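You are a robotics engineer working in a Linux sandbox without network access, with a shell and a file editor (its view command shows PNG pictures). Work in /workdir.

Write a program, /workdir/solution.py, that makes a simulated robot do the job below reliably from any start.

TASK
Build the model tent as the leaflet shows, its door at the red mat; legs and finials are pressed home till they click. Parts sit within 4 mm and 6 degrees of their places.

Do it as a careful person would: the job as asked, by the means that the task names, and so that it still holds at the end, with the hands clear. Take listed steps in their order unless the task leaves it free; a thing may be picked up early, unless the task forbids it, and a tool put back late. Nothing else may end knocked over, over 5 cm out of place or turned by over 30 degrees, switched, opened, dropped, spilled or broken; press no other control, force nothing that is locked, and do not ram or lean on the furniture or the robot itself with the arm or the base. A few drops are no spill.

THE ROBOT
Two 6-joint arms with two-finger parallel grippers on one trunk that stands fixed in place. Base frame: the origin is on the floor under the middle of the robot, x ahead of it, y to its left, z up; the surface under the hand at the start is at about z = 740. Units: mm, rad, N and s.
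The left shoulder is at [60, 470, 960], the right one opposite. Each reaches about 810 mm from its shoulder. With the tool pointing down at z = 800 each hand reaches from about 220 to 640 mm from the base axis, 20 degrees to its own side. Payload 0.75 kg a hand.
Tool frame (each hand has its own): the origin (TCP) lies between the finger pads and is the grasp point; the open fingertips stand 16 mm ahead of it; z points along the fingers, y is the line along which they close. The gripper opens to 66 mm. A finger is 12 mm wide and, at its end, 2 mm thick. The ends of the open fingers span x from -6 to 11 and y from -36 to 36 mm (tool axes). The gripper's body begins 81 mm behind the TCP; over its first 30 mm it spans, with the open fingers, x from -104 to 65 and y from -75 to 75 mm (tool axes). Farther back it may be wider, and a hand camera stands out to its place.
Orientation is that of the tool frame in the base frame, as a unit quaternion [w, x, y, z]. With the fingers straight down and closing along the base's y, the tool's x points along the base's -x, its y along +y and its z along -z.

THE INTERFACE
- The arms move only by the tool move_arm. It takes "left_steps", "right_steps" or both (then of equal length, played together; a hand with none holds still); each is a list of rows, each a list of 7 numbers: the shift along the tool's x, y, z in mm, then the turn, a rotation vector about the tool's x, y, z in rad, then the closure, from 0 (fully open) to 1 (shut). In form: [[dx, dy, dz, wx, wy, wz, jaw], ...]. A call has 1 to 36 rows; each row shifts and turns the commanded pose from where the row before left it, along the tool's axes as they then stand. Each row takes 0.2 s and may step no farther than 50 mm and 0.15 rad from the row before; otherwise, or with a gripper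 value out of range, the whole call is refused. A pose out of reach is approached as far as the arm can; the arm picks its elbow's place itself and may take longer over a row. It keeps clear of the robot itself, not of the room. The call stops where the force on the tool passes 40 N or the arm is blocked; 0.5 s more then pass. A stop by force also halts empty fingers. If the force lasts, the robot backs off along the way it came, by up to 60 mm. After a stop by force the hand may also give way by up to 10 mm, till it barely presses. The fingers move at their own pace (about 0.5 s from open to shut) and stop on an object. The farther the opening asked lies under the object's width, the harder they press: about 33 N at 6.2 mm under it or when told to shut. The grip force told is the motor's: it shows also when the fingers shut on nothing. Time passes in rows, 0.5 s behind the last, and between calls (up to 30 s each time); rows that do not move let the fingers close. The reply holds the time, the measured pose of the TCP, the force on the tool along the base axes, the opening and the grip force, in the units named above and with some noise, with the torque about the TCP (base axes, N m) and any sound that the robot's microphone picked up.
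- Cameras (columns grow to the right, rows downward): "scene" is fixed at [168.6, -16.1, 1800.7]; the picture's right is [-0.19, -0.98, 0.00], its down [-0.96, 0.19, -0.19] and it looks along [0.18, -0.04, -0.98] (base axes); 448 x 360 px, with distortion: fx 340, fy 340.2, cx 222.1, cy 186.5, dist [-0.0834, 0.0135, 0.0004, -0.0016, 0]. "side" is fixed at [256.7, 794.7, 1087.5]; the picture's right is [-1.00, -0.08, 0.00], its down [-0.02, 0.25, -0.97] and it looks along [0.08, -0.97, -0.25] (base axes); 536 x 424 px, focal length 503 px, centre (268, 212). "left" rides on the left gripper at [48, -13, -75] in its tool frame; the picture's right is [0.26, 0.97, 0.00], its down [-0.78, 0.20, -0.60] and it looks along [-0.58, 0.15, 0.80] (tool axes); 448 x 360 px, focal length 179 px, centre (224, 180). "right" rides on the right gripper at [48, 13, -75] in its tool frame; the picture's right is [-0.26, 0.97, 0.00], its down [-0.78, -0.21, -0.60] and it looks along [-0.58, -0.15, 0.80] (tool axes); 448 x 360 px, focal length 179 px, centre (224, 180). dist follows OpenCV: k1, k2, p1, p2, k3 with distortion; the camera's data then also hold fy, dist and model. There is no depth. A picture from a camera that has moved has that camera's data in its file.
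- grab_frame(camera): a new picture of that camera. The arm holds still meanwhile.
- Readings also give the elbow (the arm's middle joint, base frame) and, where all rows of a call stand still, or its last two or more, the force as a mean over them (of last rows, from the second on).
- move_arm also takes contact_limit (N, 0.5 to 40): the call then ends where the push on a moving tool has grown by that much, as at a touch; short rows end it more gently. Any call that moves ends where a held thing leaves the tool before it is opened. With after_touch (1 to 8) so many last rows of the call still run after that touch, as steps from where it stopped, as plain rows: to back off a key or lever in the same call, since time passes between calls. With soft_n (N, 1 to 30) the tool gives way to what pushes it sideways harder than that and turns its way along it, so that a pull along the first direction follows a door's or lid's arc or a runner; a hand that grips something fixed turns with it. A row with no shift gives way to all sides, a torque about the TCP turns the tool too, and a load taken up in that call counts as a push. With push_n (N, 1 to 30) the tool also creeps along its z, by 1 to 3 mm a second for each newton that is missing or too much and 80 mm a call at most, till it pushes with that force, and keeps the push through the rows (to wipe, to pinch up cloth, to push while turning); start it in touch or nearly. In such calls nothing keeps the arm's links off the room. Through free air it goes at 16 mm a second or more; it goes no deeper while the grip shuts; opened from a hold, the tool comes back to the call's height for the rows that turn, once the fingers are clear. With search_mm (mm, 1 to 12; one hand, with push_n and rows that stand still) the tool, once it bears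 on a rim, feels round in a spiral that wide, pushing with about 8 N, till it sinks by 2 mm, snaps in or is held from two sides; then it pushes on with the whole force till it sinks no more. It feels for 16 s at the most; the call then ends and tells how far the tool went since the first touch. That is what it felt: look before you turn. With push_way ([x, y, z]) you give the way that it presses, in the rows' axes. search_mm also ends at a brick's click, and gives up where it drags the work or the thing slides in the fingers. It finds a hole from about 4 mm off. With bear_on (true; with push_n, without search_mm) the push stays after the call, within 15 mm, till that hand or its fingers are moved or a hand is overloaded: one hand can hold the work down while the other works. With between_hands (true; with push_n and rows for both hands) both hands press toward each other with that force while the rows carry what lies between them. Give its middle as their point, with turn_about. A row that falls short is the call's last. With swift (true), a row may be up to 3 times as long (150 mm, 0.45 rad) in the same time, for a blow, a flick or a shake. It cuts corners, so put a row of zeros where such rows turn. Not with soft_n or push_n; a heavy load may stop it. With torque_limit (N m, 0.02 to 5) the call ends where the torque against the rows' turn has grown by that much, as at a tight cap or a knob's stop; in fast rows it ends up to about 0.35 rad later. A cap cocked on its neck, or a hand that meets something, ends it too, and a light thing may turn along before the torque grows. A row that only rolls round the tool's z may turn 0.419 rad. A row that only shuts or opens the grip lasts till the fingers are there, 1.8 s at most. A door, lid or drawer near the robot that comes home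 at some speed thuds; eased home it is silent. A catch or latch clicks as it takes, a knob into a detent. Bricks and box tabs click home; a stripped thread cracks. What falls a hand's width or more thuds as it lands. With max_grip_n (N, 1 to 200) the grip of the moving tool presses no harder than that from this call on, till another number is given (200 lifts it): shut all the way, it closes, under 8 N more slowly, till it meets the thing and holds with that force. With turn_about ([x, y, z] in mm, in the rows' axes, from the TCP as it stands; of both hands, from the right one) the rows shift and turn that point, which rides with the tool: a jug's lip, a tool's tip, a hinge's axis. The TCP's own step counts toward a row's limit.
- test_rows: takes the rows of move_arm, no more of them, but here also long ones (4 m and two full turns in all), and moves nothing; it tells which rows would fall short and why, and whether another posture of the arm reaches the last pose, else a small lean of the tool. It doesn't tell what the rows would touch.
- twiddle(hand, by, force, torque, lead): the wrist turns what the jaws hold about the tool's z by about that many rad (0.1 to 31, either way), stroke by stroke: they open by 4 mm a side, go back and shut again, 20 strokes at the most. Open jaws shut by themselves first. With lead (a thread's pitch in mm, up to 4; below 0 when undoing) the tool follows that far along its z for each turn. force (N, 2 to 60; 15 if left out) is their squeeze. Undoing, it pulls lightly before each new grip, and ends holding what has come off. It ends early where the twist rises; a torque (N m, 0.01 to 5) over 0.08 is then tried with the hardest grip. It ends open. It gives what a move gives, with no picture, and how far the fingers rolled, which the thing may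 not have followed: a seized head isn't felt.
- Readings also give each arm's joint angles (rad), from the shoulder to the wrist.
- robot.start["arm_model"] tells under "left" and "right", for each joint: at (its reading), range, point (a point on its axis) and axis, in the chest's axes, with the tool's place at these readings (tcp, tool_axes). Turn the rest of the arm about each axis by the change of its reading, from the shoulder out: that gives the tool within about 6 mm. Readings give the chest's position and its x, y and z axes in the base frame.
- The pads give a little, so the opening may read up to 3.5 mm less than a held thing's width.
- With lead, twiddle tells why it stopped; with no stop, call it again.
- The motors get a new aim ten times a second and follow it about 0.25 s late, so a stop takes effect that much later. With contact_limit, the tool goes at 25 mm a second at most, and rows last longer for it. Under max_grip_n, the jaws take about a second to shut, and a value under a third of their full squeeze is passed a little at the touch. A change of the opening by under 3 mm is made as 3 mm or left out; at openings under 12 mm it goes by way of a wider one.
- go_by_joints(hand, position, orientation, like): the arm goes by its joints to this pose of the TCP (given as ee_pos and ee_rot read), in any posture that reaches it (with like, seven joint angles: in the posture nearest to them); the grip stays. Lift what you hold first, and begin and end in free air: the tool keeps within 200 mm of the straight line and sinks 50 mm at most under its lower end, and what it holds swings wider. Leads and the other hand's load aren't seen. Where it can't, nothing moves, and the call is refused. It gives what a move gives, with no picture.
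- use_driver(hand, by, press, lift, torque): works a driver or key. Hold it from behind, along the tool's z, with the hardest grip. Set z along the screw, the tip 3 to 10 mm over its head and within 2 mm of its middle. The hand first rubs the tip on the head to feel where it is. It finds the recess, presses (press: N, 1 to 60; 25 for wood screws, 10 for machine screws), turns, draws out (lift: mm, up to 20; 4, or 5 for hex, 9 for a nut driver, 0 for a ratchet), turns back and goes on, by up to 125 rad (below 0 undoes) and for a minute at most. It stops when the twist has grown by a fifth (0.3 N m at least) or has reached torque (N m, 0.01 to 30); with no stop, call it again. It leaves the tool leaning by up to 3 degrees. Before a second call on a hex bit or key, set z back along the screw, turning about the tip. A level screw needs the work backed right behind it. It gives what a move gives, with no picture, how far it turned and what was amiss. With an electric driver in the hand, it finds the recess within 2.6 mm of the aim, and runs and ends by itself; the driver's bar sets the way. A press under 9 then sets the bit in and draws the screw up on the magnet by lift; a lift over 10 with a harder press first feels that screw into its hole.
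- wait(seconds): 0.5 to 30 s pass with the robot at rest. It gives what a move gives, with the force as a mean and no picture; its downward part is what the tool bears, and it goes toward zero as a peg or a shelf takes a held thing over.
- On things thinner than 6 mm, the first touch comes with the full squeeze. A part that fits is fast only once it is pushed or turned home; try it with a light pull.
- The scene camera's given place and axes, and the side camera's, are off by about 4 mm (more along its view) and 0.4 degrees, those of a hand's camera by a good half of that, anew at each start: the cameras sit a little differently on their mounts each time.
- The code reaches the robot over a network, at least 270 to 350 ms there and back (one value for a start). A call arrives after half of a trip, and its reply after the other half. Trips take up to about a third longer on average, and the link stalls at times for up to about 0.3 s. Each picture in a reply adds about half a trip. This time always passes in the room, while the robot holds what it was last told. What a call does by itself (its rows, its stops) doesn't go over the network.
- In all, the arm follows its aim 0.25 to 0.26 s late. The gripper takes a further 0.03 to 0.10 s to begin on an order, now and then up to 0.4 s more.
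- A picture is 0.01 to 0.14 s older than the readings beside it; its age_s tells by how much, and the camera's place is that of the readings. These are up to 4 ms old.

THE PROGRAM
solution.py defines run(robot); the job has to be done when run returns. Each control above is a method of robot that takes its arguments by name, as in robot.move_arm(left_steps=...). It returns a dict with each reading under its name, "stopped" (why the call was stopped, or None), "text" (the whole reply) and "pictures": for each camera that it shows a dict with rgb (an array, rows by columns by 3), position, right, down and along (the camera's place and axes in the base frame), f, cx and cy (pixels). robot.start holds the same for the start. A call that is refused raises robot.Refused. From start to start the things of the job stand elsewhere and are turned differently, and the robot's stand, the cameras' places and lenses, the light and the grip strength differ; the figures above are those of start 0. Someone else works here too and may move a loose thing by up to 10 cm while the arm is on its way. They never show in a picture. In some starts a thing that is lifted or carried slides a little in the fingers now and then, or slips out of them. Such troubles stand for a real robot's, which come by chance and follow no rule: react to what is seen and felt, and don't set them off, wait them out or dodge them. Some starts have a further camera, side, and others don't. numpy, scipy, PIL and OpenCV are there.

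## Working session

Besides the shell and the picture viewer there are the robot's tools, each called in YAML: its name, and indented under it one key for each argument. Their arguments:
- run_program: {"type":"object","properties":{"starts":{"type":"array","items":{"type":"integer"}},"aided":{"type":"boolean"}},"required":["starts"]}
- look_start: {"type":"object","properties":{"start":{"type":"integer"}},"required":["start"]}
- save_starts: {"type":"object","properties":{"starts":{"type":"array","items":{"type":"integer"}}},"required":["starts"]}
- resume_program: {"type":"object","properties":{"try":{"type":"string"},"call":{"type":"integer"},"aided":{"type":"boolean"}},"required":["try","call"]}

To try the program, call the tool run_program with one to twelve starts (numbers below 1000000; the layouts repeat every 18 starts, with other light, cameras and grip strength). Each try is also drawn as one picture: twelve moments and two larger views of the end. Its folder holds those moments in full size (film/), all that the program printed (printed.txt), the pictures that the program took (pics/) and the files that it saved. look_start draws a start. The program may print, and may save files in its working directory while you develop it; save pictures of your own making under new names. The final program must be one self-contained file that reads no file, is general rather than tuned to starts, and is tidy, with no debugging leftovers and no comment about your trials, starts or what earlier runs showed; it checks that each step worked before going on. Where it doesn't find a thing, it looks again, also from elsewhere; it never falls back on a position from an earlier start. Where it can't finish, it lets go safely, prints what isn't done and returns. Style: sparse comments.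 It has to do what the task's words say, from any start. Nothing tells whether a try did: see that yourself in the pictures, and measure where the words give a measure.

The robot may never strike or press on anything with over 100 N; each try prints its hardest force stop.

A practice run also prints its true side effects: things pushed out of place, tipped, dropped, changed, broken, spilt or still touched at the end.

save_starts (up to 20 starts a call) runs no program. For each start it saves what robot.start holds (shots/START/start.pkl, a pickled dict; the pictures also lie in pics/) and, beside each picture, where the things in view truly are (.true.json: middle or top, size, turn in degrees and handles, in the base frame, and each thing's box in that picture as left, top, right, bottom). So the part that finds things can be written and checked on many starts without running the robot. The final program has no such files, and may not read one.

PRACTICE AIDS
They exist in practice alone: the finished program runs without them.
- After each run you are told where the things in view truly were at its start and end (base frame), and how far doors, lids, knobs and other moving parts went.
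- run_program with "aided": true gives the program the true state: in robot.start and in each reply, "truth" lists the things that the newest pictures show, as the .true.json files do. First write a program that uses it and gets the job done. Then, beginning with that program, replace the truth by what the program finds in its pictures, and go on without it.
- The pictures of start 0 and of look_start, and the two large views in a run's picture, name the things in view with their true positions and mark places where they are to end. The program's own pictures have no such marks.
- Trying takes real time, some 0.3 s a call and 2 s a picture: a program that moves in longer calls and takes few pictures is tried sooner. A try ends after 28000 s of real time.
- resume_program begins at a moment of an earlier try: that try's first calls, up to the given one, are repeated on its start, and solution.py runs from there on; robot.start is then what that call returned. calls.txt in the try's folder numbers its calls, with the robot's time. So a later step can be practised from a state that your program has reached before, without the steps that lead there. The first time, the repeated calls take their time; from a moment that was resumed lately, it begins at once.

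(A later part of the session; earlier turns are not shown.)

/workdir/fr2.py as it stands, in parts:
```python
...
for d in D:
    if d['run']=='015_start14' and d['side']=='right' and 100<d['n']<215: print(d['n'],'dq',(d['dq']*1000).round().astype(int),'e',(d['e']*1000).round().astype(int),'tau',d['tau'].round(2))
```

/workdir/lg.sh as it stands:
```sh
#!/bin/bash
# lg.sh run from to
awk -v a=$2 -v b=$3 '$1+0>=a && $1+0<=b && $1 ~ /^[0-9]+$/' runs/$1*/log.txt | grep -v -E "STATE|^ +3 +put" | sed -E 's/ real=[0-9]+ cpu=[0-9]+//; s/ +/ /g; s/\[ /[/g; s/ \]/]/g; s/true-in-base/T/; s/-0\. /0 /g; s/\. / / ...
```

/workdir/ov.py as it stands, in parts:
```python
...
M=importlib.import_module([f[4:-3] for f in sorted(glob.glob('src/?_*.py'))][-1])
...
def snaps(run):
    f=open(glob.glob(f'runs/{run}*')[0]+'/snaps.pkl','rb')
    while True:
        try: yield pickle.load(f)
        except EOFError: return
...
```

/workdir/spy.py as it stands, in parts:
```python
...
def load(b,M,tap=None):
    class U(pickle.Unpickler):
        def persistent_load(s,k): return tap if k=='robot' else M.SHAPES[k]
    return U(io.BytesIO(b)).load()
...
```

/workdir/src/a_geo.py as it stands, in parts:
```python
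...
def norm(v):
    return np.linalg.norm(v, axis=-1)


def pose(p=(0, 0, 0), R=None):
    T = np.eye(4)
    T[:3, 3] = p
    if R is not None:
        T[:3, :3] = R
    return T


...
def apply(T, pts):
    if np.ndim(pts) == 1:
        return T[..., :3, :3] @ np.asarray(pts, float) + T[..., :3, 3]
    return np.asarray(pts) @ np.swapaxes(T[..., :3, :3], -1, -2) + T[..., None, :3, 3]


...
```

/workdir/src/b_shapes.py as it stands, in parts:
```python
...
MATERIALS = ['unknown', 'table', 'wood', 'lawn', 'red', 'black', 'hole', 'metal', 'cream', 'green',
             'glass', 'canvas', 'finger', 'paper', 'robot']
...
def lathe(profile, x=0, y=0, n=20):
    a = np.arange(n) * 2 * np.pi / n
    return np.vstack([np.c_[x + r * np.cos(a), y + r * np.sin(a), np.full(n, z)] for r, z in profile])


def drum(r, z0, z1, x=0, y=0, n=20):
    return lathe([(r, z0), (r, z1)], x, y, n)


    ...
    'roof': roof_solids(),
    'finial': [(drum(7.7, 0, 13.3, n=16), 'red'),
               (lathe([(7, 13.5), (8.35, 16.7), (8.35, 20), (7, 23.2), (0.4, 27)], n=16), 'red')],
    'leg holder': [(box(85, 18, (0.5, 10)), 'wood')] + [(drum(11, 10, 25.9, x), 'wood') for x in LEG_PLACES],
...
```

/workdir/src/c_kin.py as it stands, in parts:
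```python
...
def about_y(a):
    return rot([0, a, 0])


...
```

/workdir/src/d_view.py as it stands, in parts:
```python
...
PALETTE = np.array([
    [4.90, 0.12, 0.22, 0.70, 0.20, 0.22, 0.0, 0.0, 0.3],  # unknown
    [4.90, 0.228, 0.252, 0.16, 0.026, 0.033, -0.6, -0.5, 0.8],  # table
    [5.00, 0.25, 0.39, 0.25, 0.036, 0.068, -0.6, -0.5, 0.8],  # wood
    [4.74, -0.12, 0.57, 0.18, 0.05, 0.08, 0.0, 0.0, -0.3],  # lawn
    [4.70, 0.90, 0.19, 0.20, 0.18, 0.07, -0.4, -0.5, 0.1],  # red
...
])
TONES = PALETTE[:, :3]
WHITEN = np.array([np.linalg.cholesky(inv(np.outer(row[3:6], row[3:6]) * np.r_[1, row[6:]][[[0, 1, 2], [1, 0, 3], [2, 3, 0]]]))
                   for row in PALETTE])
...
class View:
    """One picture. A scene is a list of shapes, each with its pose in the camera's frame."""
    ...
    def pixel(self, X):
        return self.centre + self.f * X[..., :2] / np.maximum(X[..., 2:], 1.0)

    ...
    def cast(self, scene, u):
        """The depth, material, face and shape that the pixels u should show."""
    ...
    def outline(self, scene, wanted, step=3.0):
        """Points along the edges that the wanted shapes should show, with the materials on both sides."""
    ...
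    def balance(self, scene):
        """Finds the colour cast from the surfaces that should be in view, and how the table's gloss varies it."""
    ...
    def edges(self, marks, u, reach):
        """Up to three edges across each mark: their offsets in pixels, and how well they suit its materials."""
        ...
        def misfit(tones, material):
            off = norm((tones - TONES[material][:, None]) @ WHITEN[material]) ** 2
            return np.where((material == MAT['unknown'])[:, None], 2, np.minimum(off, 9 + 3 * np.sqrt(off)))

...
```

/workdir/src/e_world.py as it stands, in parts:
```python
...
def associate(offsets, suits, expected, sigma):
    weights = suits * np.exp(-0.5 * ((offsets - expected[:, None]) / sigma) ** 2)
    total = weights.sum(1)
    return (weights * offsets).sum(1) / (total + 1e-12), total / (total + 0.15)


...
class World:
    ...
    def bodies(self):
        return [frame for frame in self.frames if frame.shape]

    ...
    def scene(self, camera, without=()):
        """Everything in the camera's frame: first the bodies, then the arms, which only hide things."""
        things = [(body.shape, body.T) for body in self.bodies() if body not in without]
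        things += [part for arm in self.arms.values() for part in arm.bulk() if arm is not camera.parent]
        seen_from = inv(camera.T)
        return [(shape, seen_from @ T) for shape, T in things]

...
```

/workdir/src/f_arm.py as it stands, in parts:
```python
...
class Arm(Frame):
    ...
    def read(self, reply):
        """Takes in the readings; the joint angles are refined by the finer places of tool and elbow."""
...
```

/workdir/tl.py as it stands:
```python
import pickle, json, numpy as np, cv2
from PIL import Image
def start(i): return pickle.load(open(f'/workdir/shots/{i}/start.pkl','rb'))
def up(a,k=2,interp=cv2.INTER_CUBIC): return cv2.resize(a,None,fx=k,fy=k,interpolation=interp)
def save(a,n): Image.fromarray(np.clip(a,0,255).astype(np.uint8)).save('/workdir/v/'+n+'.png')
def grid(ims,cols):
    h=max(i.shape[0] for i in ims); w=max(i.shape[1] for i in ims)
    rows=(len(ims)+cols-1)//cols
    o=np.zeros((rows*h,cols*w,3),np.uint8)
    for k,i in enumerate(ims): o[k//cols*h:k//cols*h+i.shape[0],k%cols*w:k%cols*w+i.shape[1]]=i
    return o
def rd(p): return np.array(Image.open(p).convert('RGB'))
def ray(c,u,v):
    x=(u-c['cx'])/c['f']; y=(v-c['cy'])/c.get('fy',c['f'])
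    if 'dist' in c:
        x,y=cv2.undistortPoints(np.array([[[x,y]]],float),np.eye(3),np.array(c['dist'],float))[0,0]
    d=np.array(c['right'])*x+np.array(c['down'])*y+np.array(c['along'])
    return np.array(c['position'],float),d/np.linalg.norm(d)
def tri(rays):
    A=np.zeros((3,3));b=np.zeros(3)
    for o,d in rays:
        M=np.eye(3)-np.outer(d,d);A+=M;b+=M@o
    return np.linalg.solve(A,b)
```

```bash
cd /workdir; ./lg.sh 015_start14 317 360 150 | grep -v line | head -30; python - <<'E'
from ov import *
ims=[]
for n,b,a,p,t in snaps('015_start14'):
    w,cam=spy.load(a,M)
    if cam.parent is None: continue
    v=M.View(p[0]); v.T=cam.T
    for f in w.bodies():
        if f.kind=='finial':
            X=M.apply(M.inv(cam.T)@f.T,f.shape.middle); u=v.pixel(X)
            if 20<X[2]<150 and (u>35).all() and (u<v.size-35).all() and (n>316 or n%3==0):
                x,y=u.astype(int); r=int(min(179*22/X[2],35)); im=cv2.resize(p[0]['rgb'][y-r:y+r,x-r:x+r],(250,250),interpolation=cv2.INTER_CUBIC); cv2.putText(im,str(n),(5,20),0,.7,(255,255,0),2); ims.append(im)
print(len(ims)); save(grid(ims[-24:],6),'a')
E
```

```text
 317 look l roof670/76 fini33/33 | roof[1 -1.5 0.5]t0/0 T[1.9 -1.2 143] est[0.1 -0.1 143.4] yaw0 tilt0 foot105
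 317 PICK right finial [-7 0 14] tilt80 t=713
 317 SWING left [339 392 1038] tilt35 t=713
 319 SWING right [627 -308 801] tilt6 t=728
 322 look r wall304/28 base156/50 wind34/32 fini47/20 | finial[-0.3 1.9 0.2]t86/86
 324 look r wall207/26 base136/40 fini59/21 | finial[-0.3 1.9 0.2]t86/86
 326 look r wall193/27 base142/43 fini58/22 | finial[-0.3 1.9 0.2]t86/86
 328 look r wall163/28 base132/43 fini56/18 | finial[-0.3 1.9 0.2]t86/86
 330 look r base105/39 wall81/25 fini65/17 | finial[-0.3 1.9 0.2]t86/86
 332 look r base105/39 wall74/26 fini65/17 | finial[-0.3 1.9 0.2]t86/86
 335 look r wall285/29 base83/58 fini57/26 | finial[-1.3 0.4 0.7]t86/87
 335 SEAT right ('finial', -90, 0) t=760
 335 SWING right [520 -8 950] tilt80 t=760
 337 look r fini58/29 | finial[0.2 -0.2 1.8]t1/172 T[-88.3 1.8 204] est[-89 1.4 205.7] yaw60 tilt172 foot189
 339 look r fini59/27 | finial[1 0.4 2]t1/172 T[-88.2 2.8 200] est[-89.8 2 201.9] yaw60 tilt172 foot185
 341 look r fini62/28 | finial[0.8 -0.1 2]t0/172 T[-89.4 0.9 198] est[-90.8 0.5 199.9] yaw60 tilt172 foot183
 344 look r fini63/30 | finial[0.4 0 1.9]t1/172 T[-88.4 0.8 197] est[-89.4 0.3 198.9] yaw61 tilt172 foot182
 347 look r fini63/32 | finial[1 0.7 2.3]t0/172 T[-88.4 0.8 199] est[-90.1 -0.4 201.2] yaw61 tilt172 foot185
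 350 look r fini60/31 | finial[0.1 0.5 1.7]t0/172 T[-88.4 0.8 201] est[-89.2 -0.3 202.7] yaw61 tilt172 foot186
 351 SETBACK in seat the part does not go in
 351 Traceback (most recent call last):
13
```

View /workdir/v/a.png

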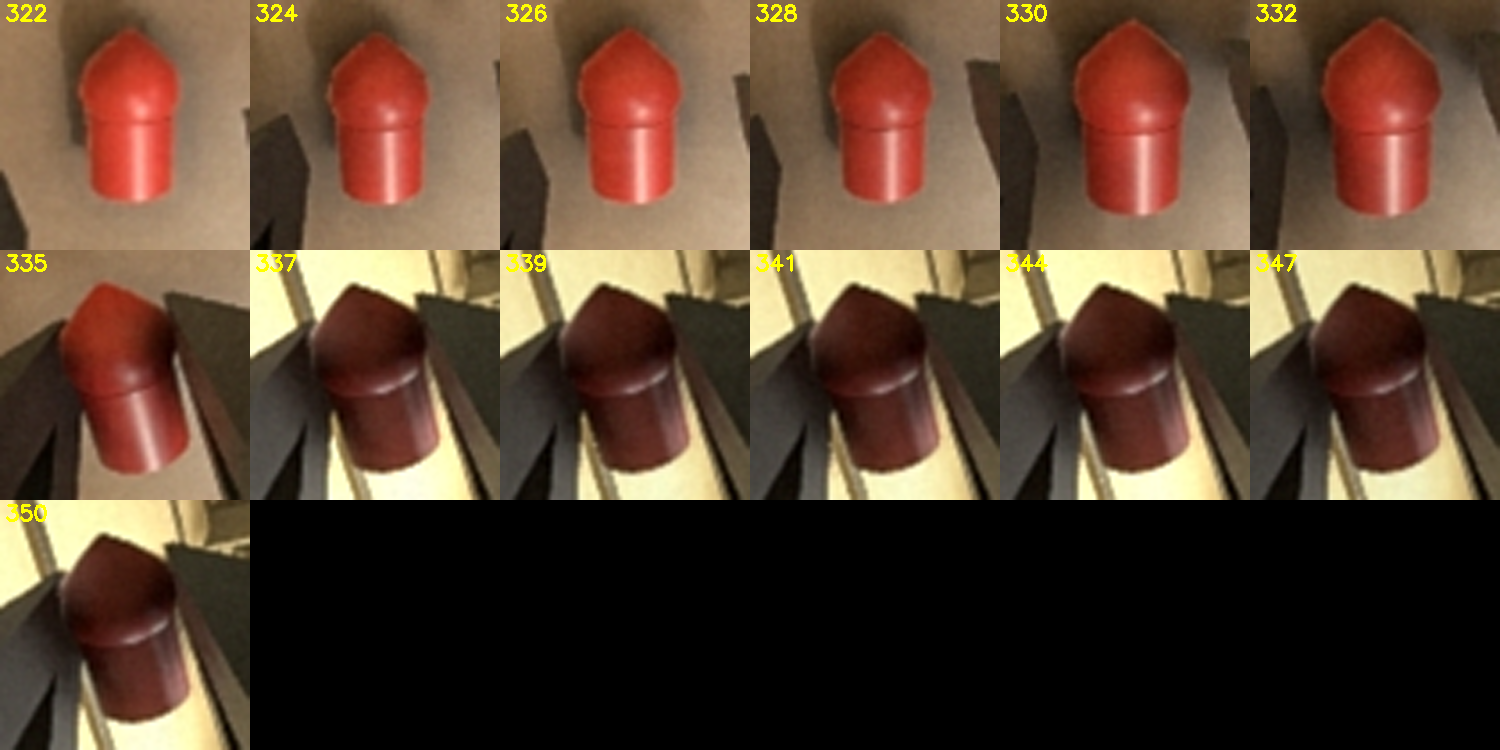

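```bash
cd /workdir; cat > fin.py <<'E'
from ov import *
from scipy.optimize import least_squares
np.set_printoptions(precision=2,suppress=True,linewidth=200)
ims=[]
for n,b,a,p,t in snaps('015_start14'):
    if n not in(322,330): continue
    w,cam=spy.load(a,M); v=M.View(p[0]); v.T=cam.T
    f=min([f for f in w.bodies() if f.kind=='finial'],key=lambda f:M.norm((f.T-cam.T)[:3,3]))
    tr=min([x for x in t if x['name']=='finial'],key=lambda x:M.norm(np.array(x['centre'])-f.T[:3,3])); print(tr)
    # rectify onto the plane through the axis, facing the camera
    T=M.pose(M.apply(f.T,[0,0,13.5]),M.rot([0,0,np.radians(tr['yaw'])])@M.about_y(86*M.DEG))@M.pose((0,0,-13.5))
    z=T[:3,2]; d=cam.T[:3,3]-M.apply(T,[0,0,13.5]); y=np.cross(z,d); y/=M.norm(y); print('dist',M.norm(d),'angle',np.degrees(np.arccos(z@d/M.norm(d))))
    g=np.stack(np.meshgrid(np.arange(-15,15,.05),np.arange(35,-7,-.05)),-1)
    X=T[:3,3]+g[...,:1]*y+g[...,1:]*z; u=v.pixel(M.apply(M.inv(cam.T),X.reshape(-1,3))).reshape(g.shape).astype(np.float32)
    im=cv2.remap(p[0]['rgb'],u,None,cv2.INTER_CUBIC); r=im[...,0].astype(float)-1.35*im[...,1]
    prof=[]
    for zz in np.arange(-3,31,1.):
        row=r[int((35-zz)/.05)]; th=(np.percentile(row,10)+np.percentile(row,97))/2; k=np.flatnonzero(row>th)
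        if row.max()>40: prof.append((zz,(k[-1]-k[0])*.025,(k[-1]+k[0])*.025-15))
    print(np.array(prof).T)
    for s in f.shape.solids:
        for q in s.pts[::16]:
            for sg in(-1,1): cv2.circle(im,(int((15+sg*q[0])*20),int((35-q[2])*20)),4,(0,255,255),-1)
    ims.append(im)
save(grid(ims,2),'a')
E
python fin.py
```

```text
{'name': 'finial', 'centre': [628.0, -310.0, 748.0], 'size': [17.0, 17.0, 27.0], 'yaw': 166.0, 'tilt': 86, 'foot_top_z': [737.0, 759.0]}
dist 134.88652396038088 angle 88.48823817110923
[[ 4.    5.    6.    7.    8.    9.   10.   11.   12.   13.   14.   15.   16.   17.   18.   19.   20.   21.   22.   23.  ]
 [ 4.2   4.35  5.62  7.83 10.05 11.83 12.33 11.   11.95 12.43 12.6  12.65 12.43 11.9   9.18 10.73 10.    6.18  4.03  2.58]
 [-6.   -5.85 -5.72 -4.97 -3.85 -2.88 -1.82  0.1  -0.2  -0.42 -0.35 -0.4  -0.32 -0.45 -2.77 -0.38  0.9   4.48  6.03  7.08]]
{'name': 'finial', 'centre': [628.0, -310.0, 748.0], 'size': [17.0, 17.0, 27.0], 'yaw': 166.0, 'tilt': 86, 'foot_top_z': [737.0, 759.0]}
dist 98.18955214256306 angle 90.0189928197856
[[ 4.    5.    6.    7.    8.    9.   10.   11.   12.   13.   14.   15.   16.   17.   18.   19.   20.   21.   22.   23.  ]
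 [ 3.58  4.6   5.8   7.5   9.38 11.23 12.18  9.05  9.35 11.4  12.23 12.58 12.6  12.25  7.85  9.35 10.12  6.4   4.    2.15]
 [-5.92 -5.65 -5.85 -5.1  -4.32 -3.32 -2.52 -1.75 -0.85  0.65  0.33  0.18  0.2   0.25 -3.6  -1.25  0.98  4.45  6.2   7.25]]
```

View /workdir/v/a.png

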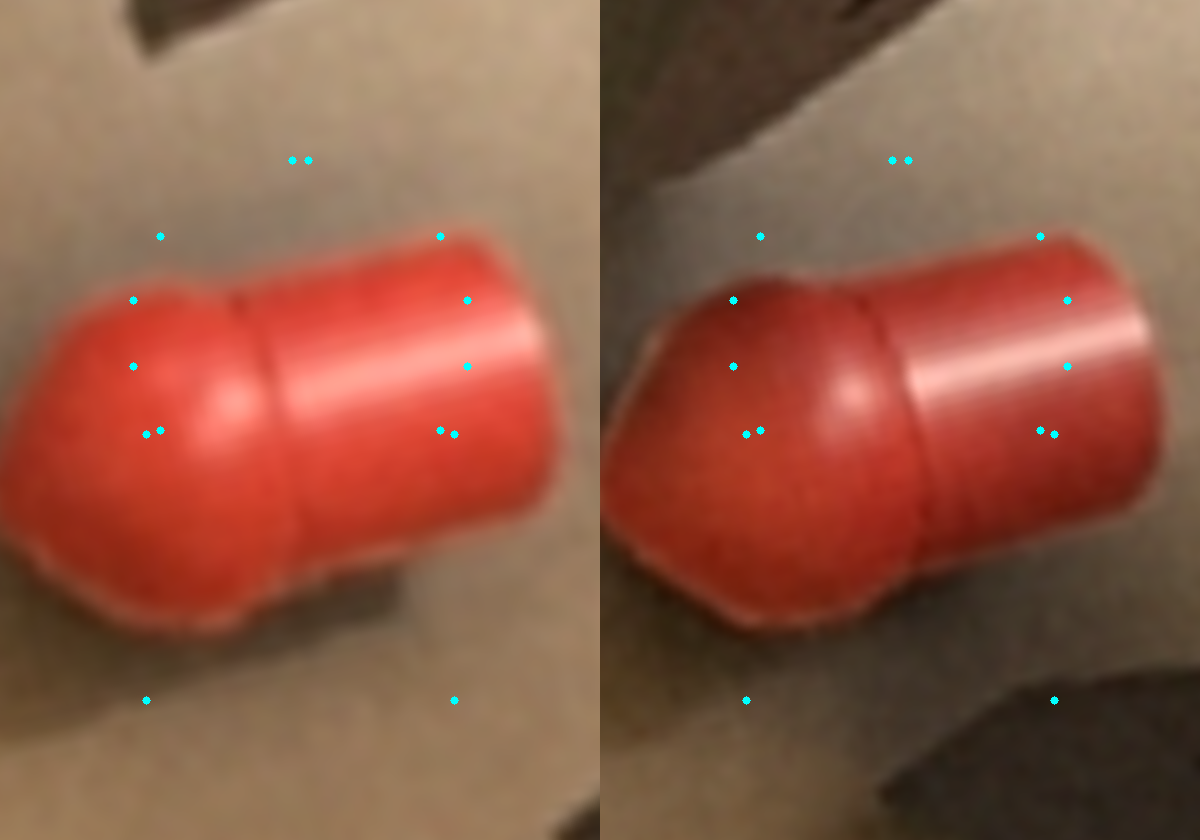

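```bash
cd /workdir; python - <<'E'
import re
p='src/b_shapes.py'; s=open(p).read()
s=s.replace("""    'finial': [(drum(7.7, 0, 13.3, n=16), 'red'),
               (lathe([(7, 13.5), (8.35, 16.7), (8.35, 20), (7, 23.2), (0.4, 27)], n=16), 'red')],""","""    'finial': [(drum(7, 0, 13), 'red'),
               (lathe([(7, 12.6), (8.1, 14.8), (8.5, 17.2), (8.1, 19.7), (6.3, 22.2), (0.3, 27)]), 'red')],""")
open(p,'w').write(s)
p='src/d_view.py'; s=open(p).read()
s=s.replace("""            off = norm((tones - TONES[material][:, None]) @ WHITEN[material]) ** 2
""","""            lit, shaded = (norm((tones - shade - TONES[material][:, None]) @ WHITEN[material]) ** 2 for shade in (0, SHADE))
            off = np.minimum(lit, SH[0] + shaded / SH[1])
""").replace("TONES = PALETTE[:, :3]\n","TONES, SHADE = PALETTE[:, :3], np.array([-0.7, 0.07, 0.08])\nSH = [4, 2.5]\n")
open(p,'w').write(s)
E
cat > sh1.py <<'E'
from ov import *
import d_view
np.set_printoptions(precision=2,suppress=True,linewidth=200)
items=[]; tones={}
for run in('015_start14','015_start13'):
  for n,b,a,p,t in snaps(run):
    if n%3: continue
    w,cam=spy.load(a,M)
    if cam.parent is None: continue
    v=M.View(p[0]); v.T=cam.T; sc=w.scene(cam); v.balance(sc); B=w.bodies()
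    idx=[i for i,b in enumerate(B) if b.kind!='leaflet' and not(b.kind=='finial' and n>316)]
    m=v.outline(sc,idx); items.append((v,m,np.array([B[i].kind for i in m['owner']])))
    u=np.stack(np.meshgrid(np.arange(4,448,6),np.arange(4,360,6)),-1).reshape(-1,2); mat=v.cast(sc,u)[1]
    for du in((3,0),(0,3),(-3,0),(0,-3)): mat[v.cast(sc,u+du)[1]!=mat]=0
    tn=(v.tones-v.tint)[u[:,1],u[:,0]]
    for k in np.unique(mat): tones.setdefault(k,[]).append(tn[mat==k]-M.TONES[k])
    v.maps={}
for k,L in tones.items():
    L=np.vstack(L); print(M.MATERIALS[k],len(L),*[f'{(s.mean()*100):.0f}%{np.median(L[s],0)}' for lo,hi in((-.3,.3),(-.6,-.3),(-1,-.6),(-2,-1)) for s in [(L[:,0]>lo)&(L[:,0]<hi)] if s.sum()>10])
for shade,sh in(((-.7,.07,.08),(400,1)),((-.7,.07,.08),(4,2.5)),((-.7,.07,.08),(3,5)),((-.5,.05,.06),(2,4)),((-.5,.05,.06),(1,10))):
    d_view.SHADE=np.array(shade); d_view.SH=sh; R={}
    for v,m,kinds in items:
        u=v.pixel(m['X'])
        for j,du in enumerate((0,np.array([9,-7]))):
            o,s=v.edges(m,u+du,3); wt=M.associate(o,s,np.zeros(len(u)),.7)[1]
            for k in set(kinds): R.setdefault(k,[[],[]])[j].append(wt[kinds==k])
    print(sh,' '.join(f'{k[:4]+k[-1]}{np.concatenate(a).mean()*100:.0f}/{np.concatenate(b).mean()*100:.0f}' for k,(a,b) in sorted(R.items())))
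E
python sh1.py
```

```text
unknown 60631 37%[-0.04  0.05  0.05] 14%[-0.44 -0.01  0.09] 15%[-0.83  0.04  0.06] 12%[-1.15  0.06  0.06]
table 56365 94%[ 0.01 -0.   -0.  ] 1%[-0.4   0.01  0.03] 1%[-0.79 -0.01  0.09] 1%[-1.19 -0.05  0.09]
wood 10434 61%[0.06 0.02 0.03] 15%[-0.43  0.07  0.13] 10%[-0.75  0.1   0.19] 2%[-1.1   0.14  0.3 ]
lawn 17983 92%[ 0.07  0.   -0.02] 5%[-0.39  0.01 -0.02] 1%[-0.71  0.05  0.02] 0%[-1.04  0.07  0.14]
black 943 40%[-0.09 -0.   -0.01] 28%[-0.42  0.01  0.08] 11%[-0.76 -0.01  0.07] 4%[-1.12  0.04  0.02]
metal 4514 55%[-0.11 -0.01  0.07] 25%[-0.41 -0.16  0.2 ] 7%[-0.69 -0.14  0.2 ] 0%[-1.1   0.03  0.13]
canvas 113 88%[-0.12  0.05  0.15]
finger 8458 75%[ 0.05 -0.    0.04] 10%[-0.42  0.01  0.04] 5%[-0.73  0.02  0.04] 0%[-1.07  0.03  0.01]
robot 100684 51%[-0.11  0.04  0.08] 31%[-0.4   0.07  0.12] 6%[-0.72  0.09  0.18] 1%[-1.12  0.1   0.12]
red 667 87%[ 0.06  0.09 -0.02] 4%[-0.41  0.16  0.1 ] 2%[-0.76 -0.15  0.13]
cream 7595 65%[ 0.03 -0.01  0.  ] 23%[-0.45  0.05  0.13] 9%[-0.7   0.05  0.13] 1%[-1.23  0.06  0.14]
green 4600 77%[ 0.03  0.01 -0.02] 17%[-0.39  0.04  0.07] 2%[-0.7   0.11  0.06]
paper 10106 83%[0.15 0.02 0.01] 7%[-0.44  0.04  0.11] 6%[-0.79 -0.01  0.23] 4%[-1.1  -0.12  0.24]
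glass 1067 72%[-0.06 -0.02  0.01] 13%[-0.41  0.01  0.09] 3%[-0.68 -0.01  0.02]
(400, 1) basee62/17 doorl62/11 end l64/17 fing+69/11 fing-69/22 finil24/9 gable65/19 gablr61/16 legg68/15 leg r59/19 ridge60/11 rooff64/12 wallr50/16 windl69/13
(4, 2.5) basee65/19 doorl65/13 end l69/20 fing+71/14 fing-71/23 finil30/11 gable67/21 gablr71/21 legg69/17 leg r65/22 ridge69/13 rooff67/13 wallr57/20 windl72/16
(3, 5) basee68/23 doorl67/17 end l71/24 fing+73/18 fing-73/26 finil35/15 gable69/24 gablr75/26 legg70/19 leg r69/25 ridge72/15 rooff70/16 wallr61/23 windl74/20
(2, 4) basee69/24 doorl68/18 end l72/25 fing+73/18 fing-74/27 finil36/15 gable70/25 gablr75/26 legg70/20 leg r70/26 ridge73/15 rooff70/16 wallr62/23 windl75/21
(1, 10) basee72/29 doorl70/24 end l73/31 fing+75/24 fing-76/32 finil43/19 gable71/31 gablr78/30 legg71/24 leg r73/30 ridge76/20 rooff73/20 wallr65/28 windl76/26
```

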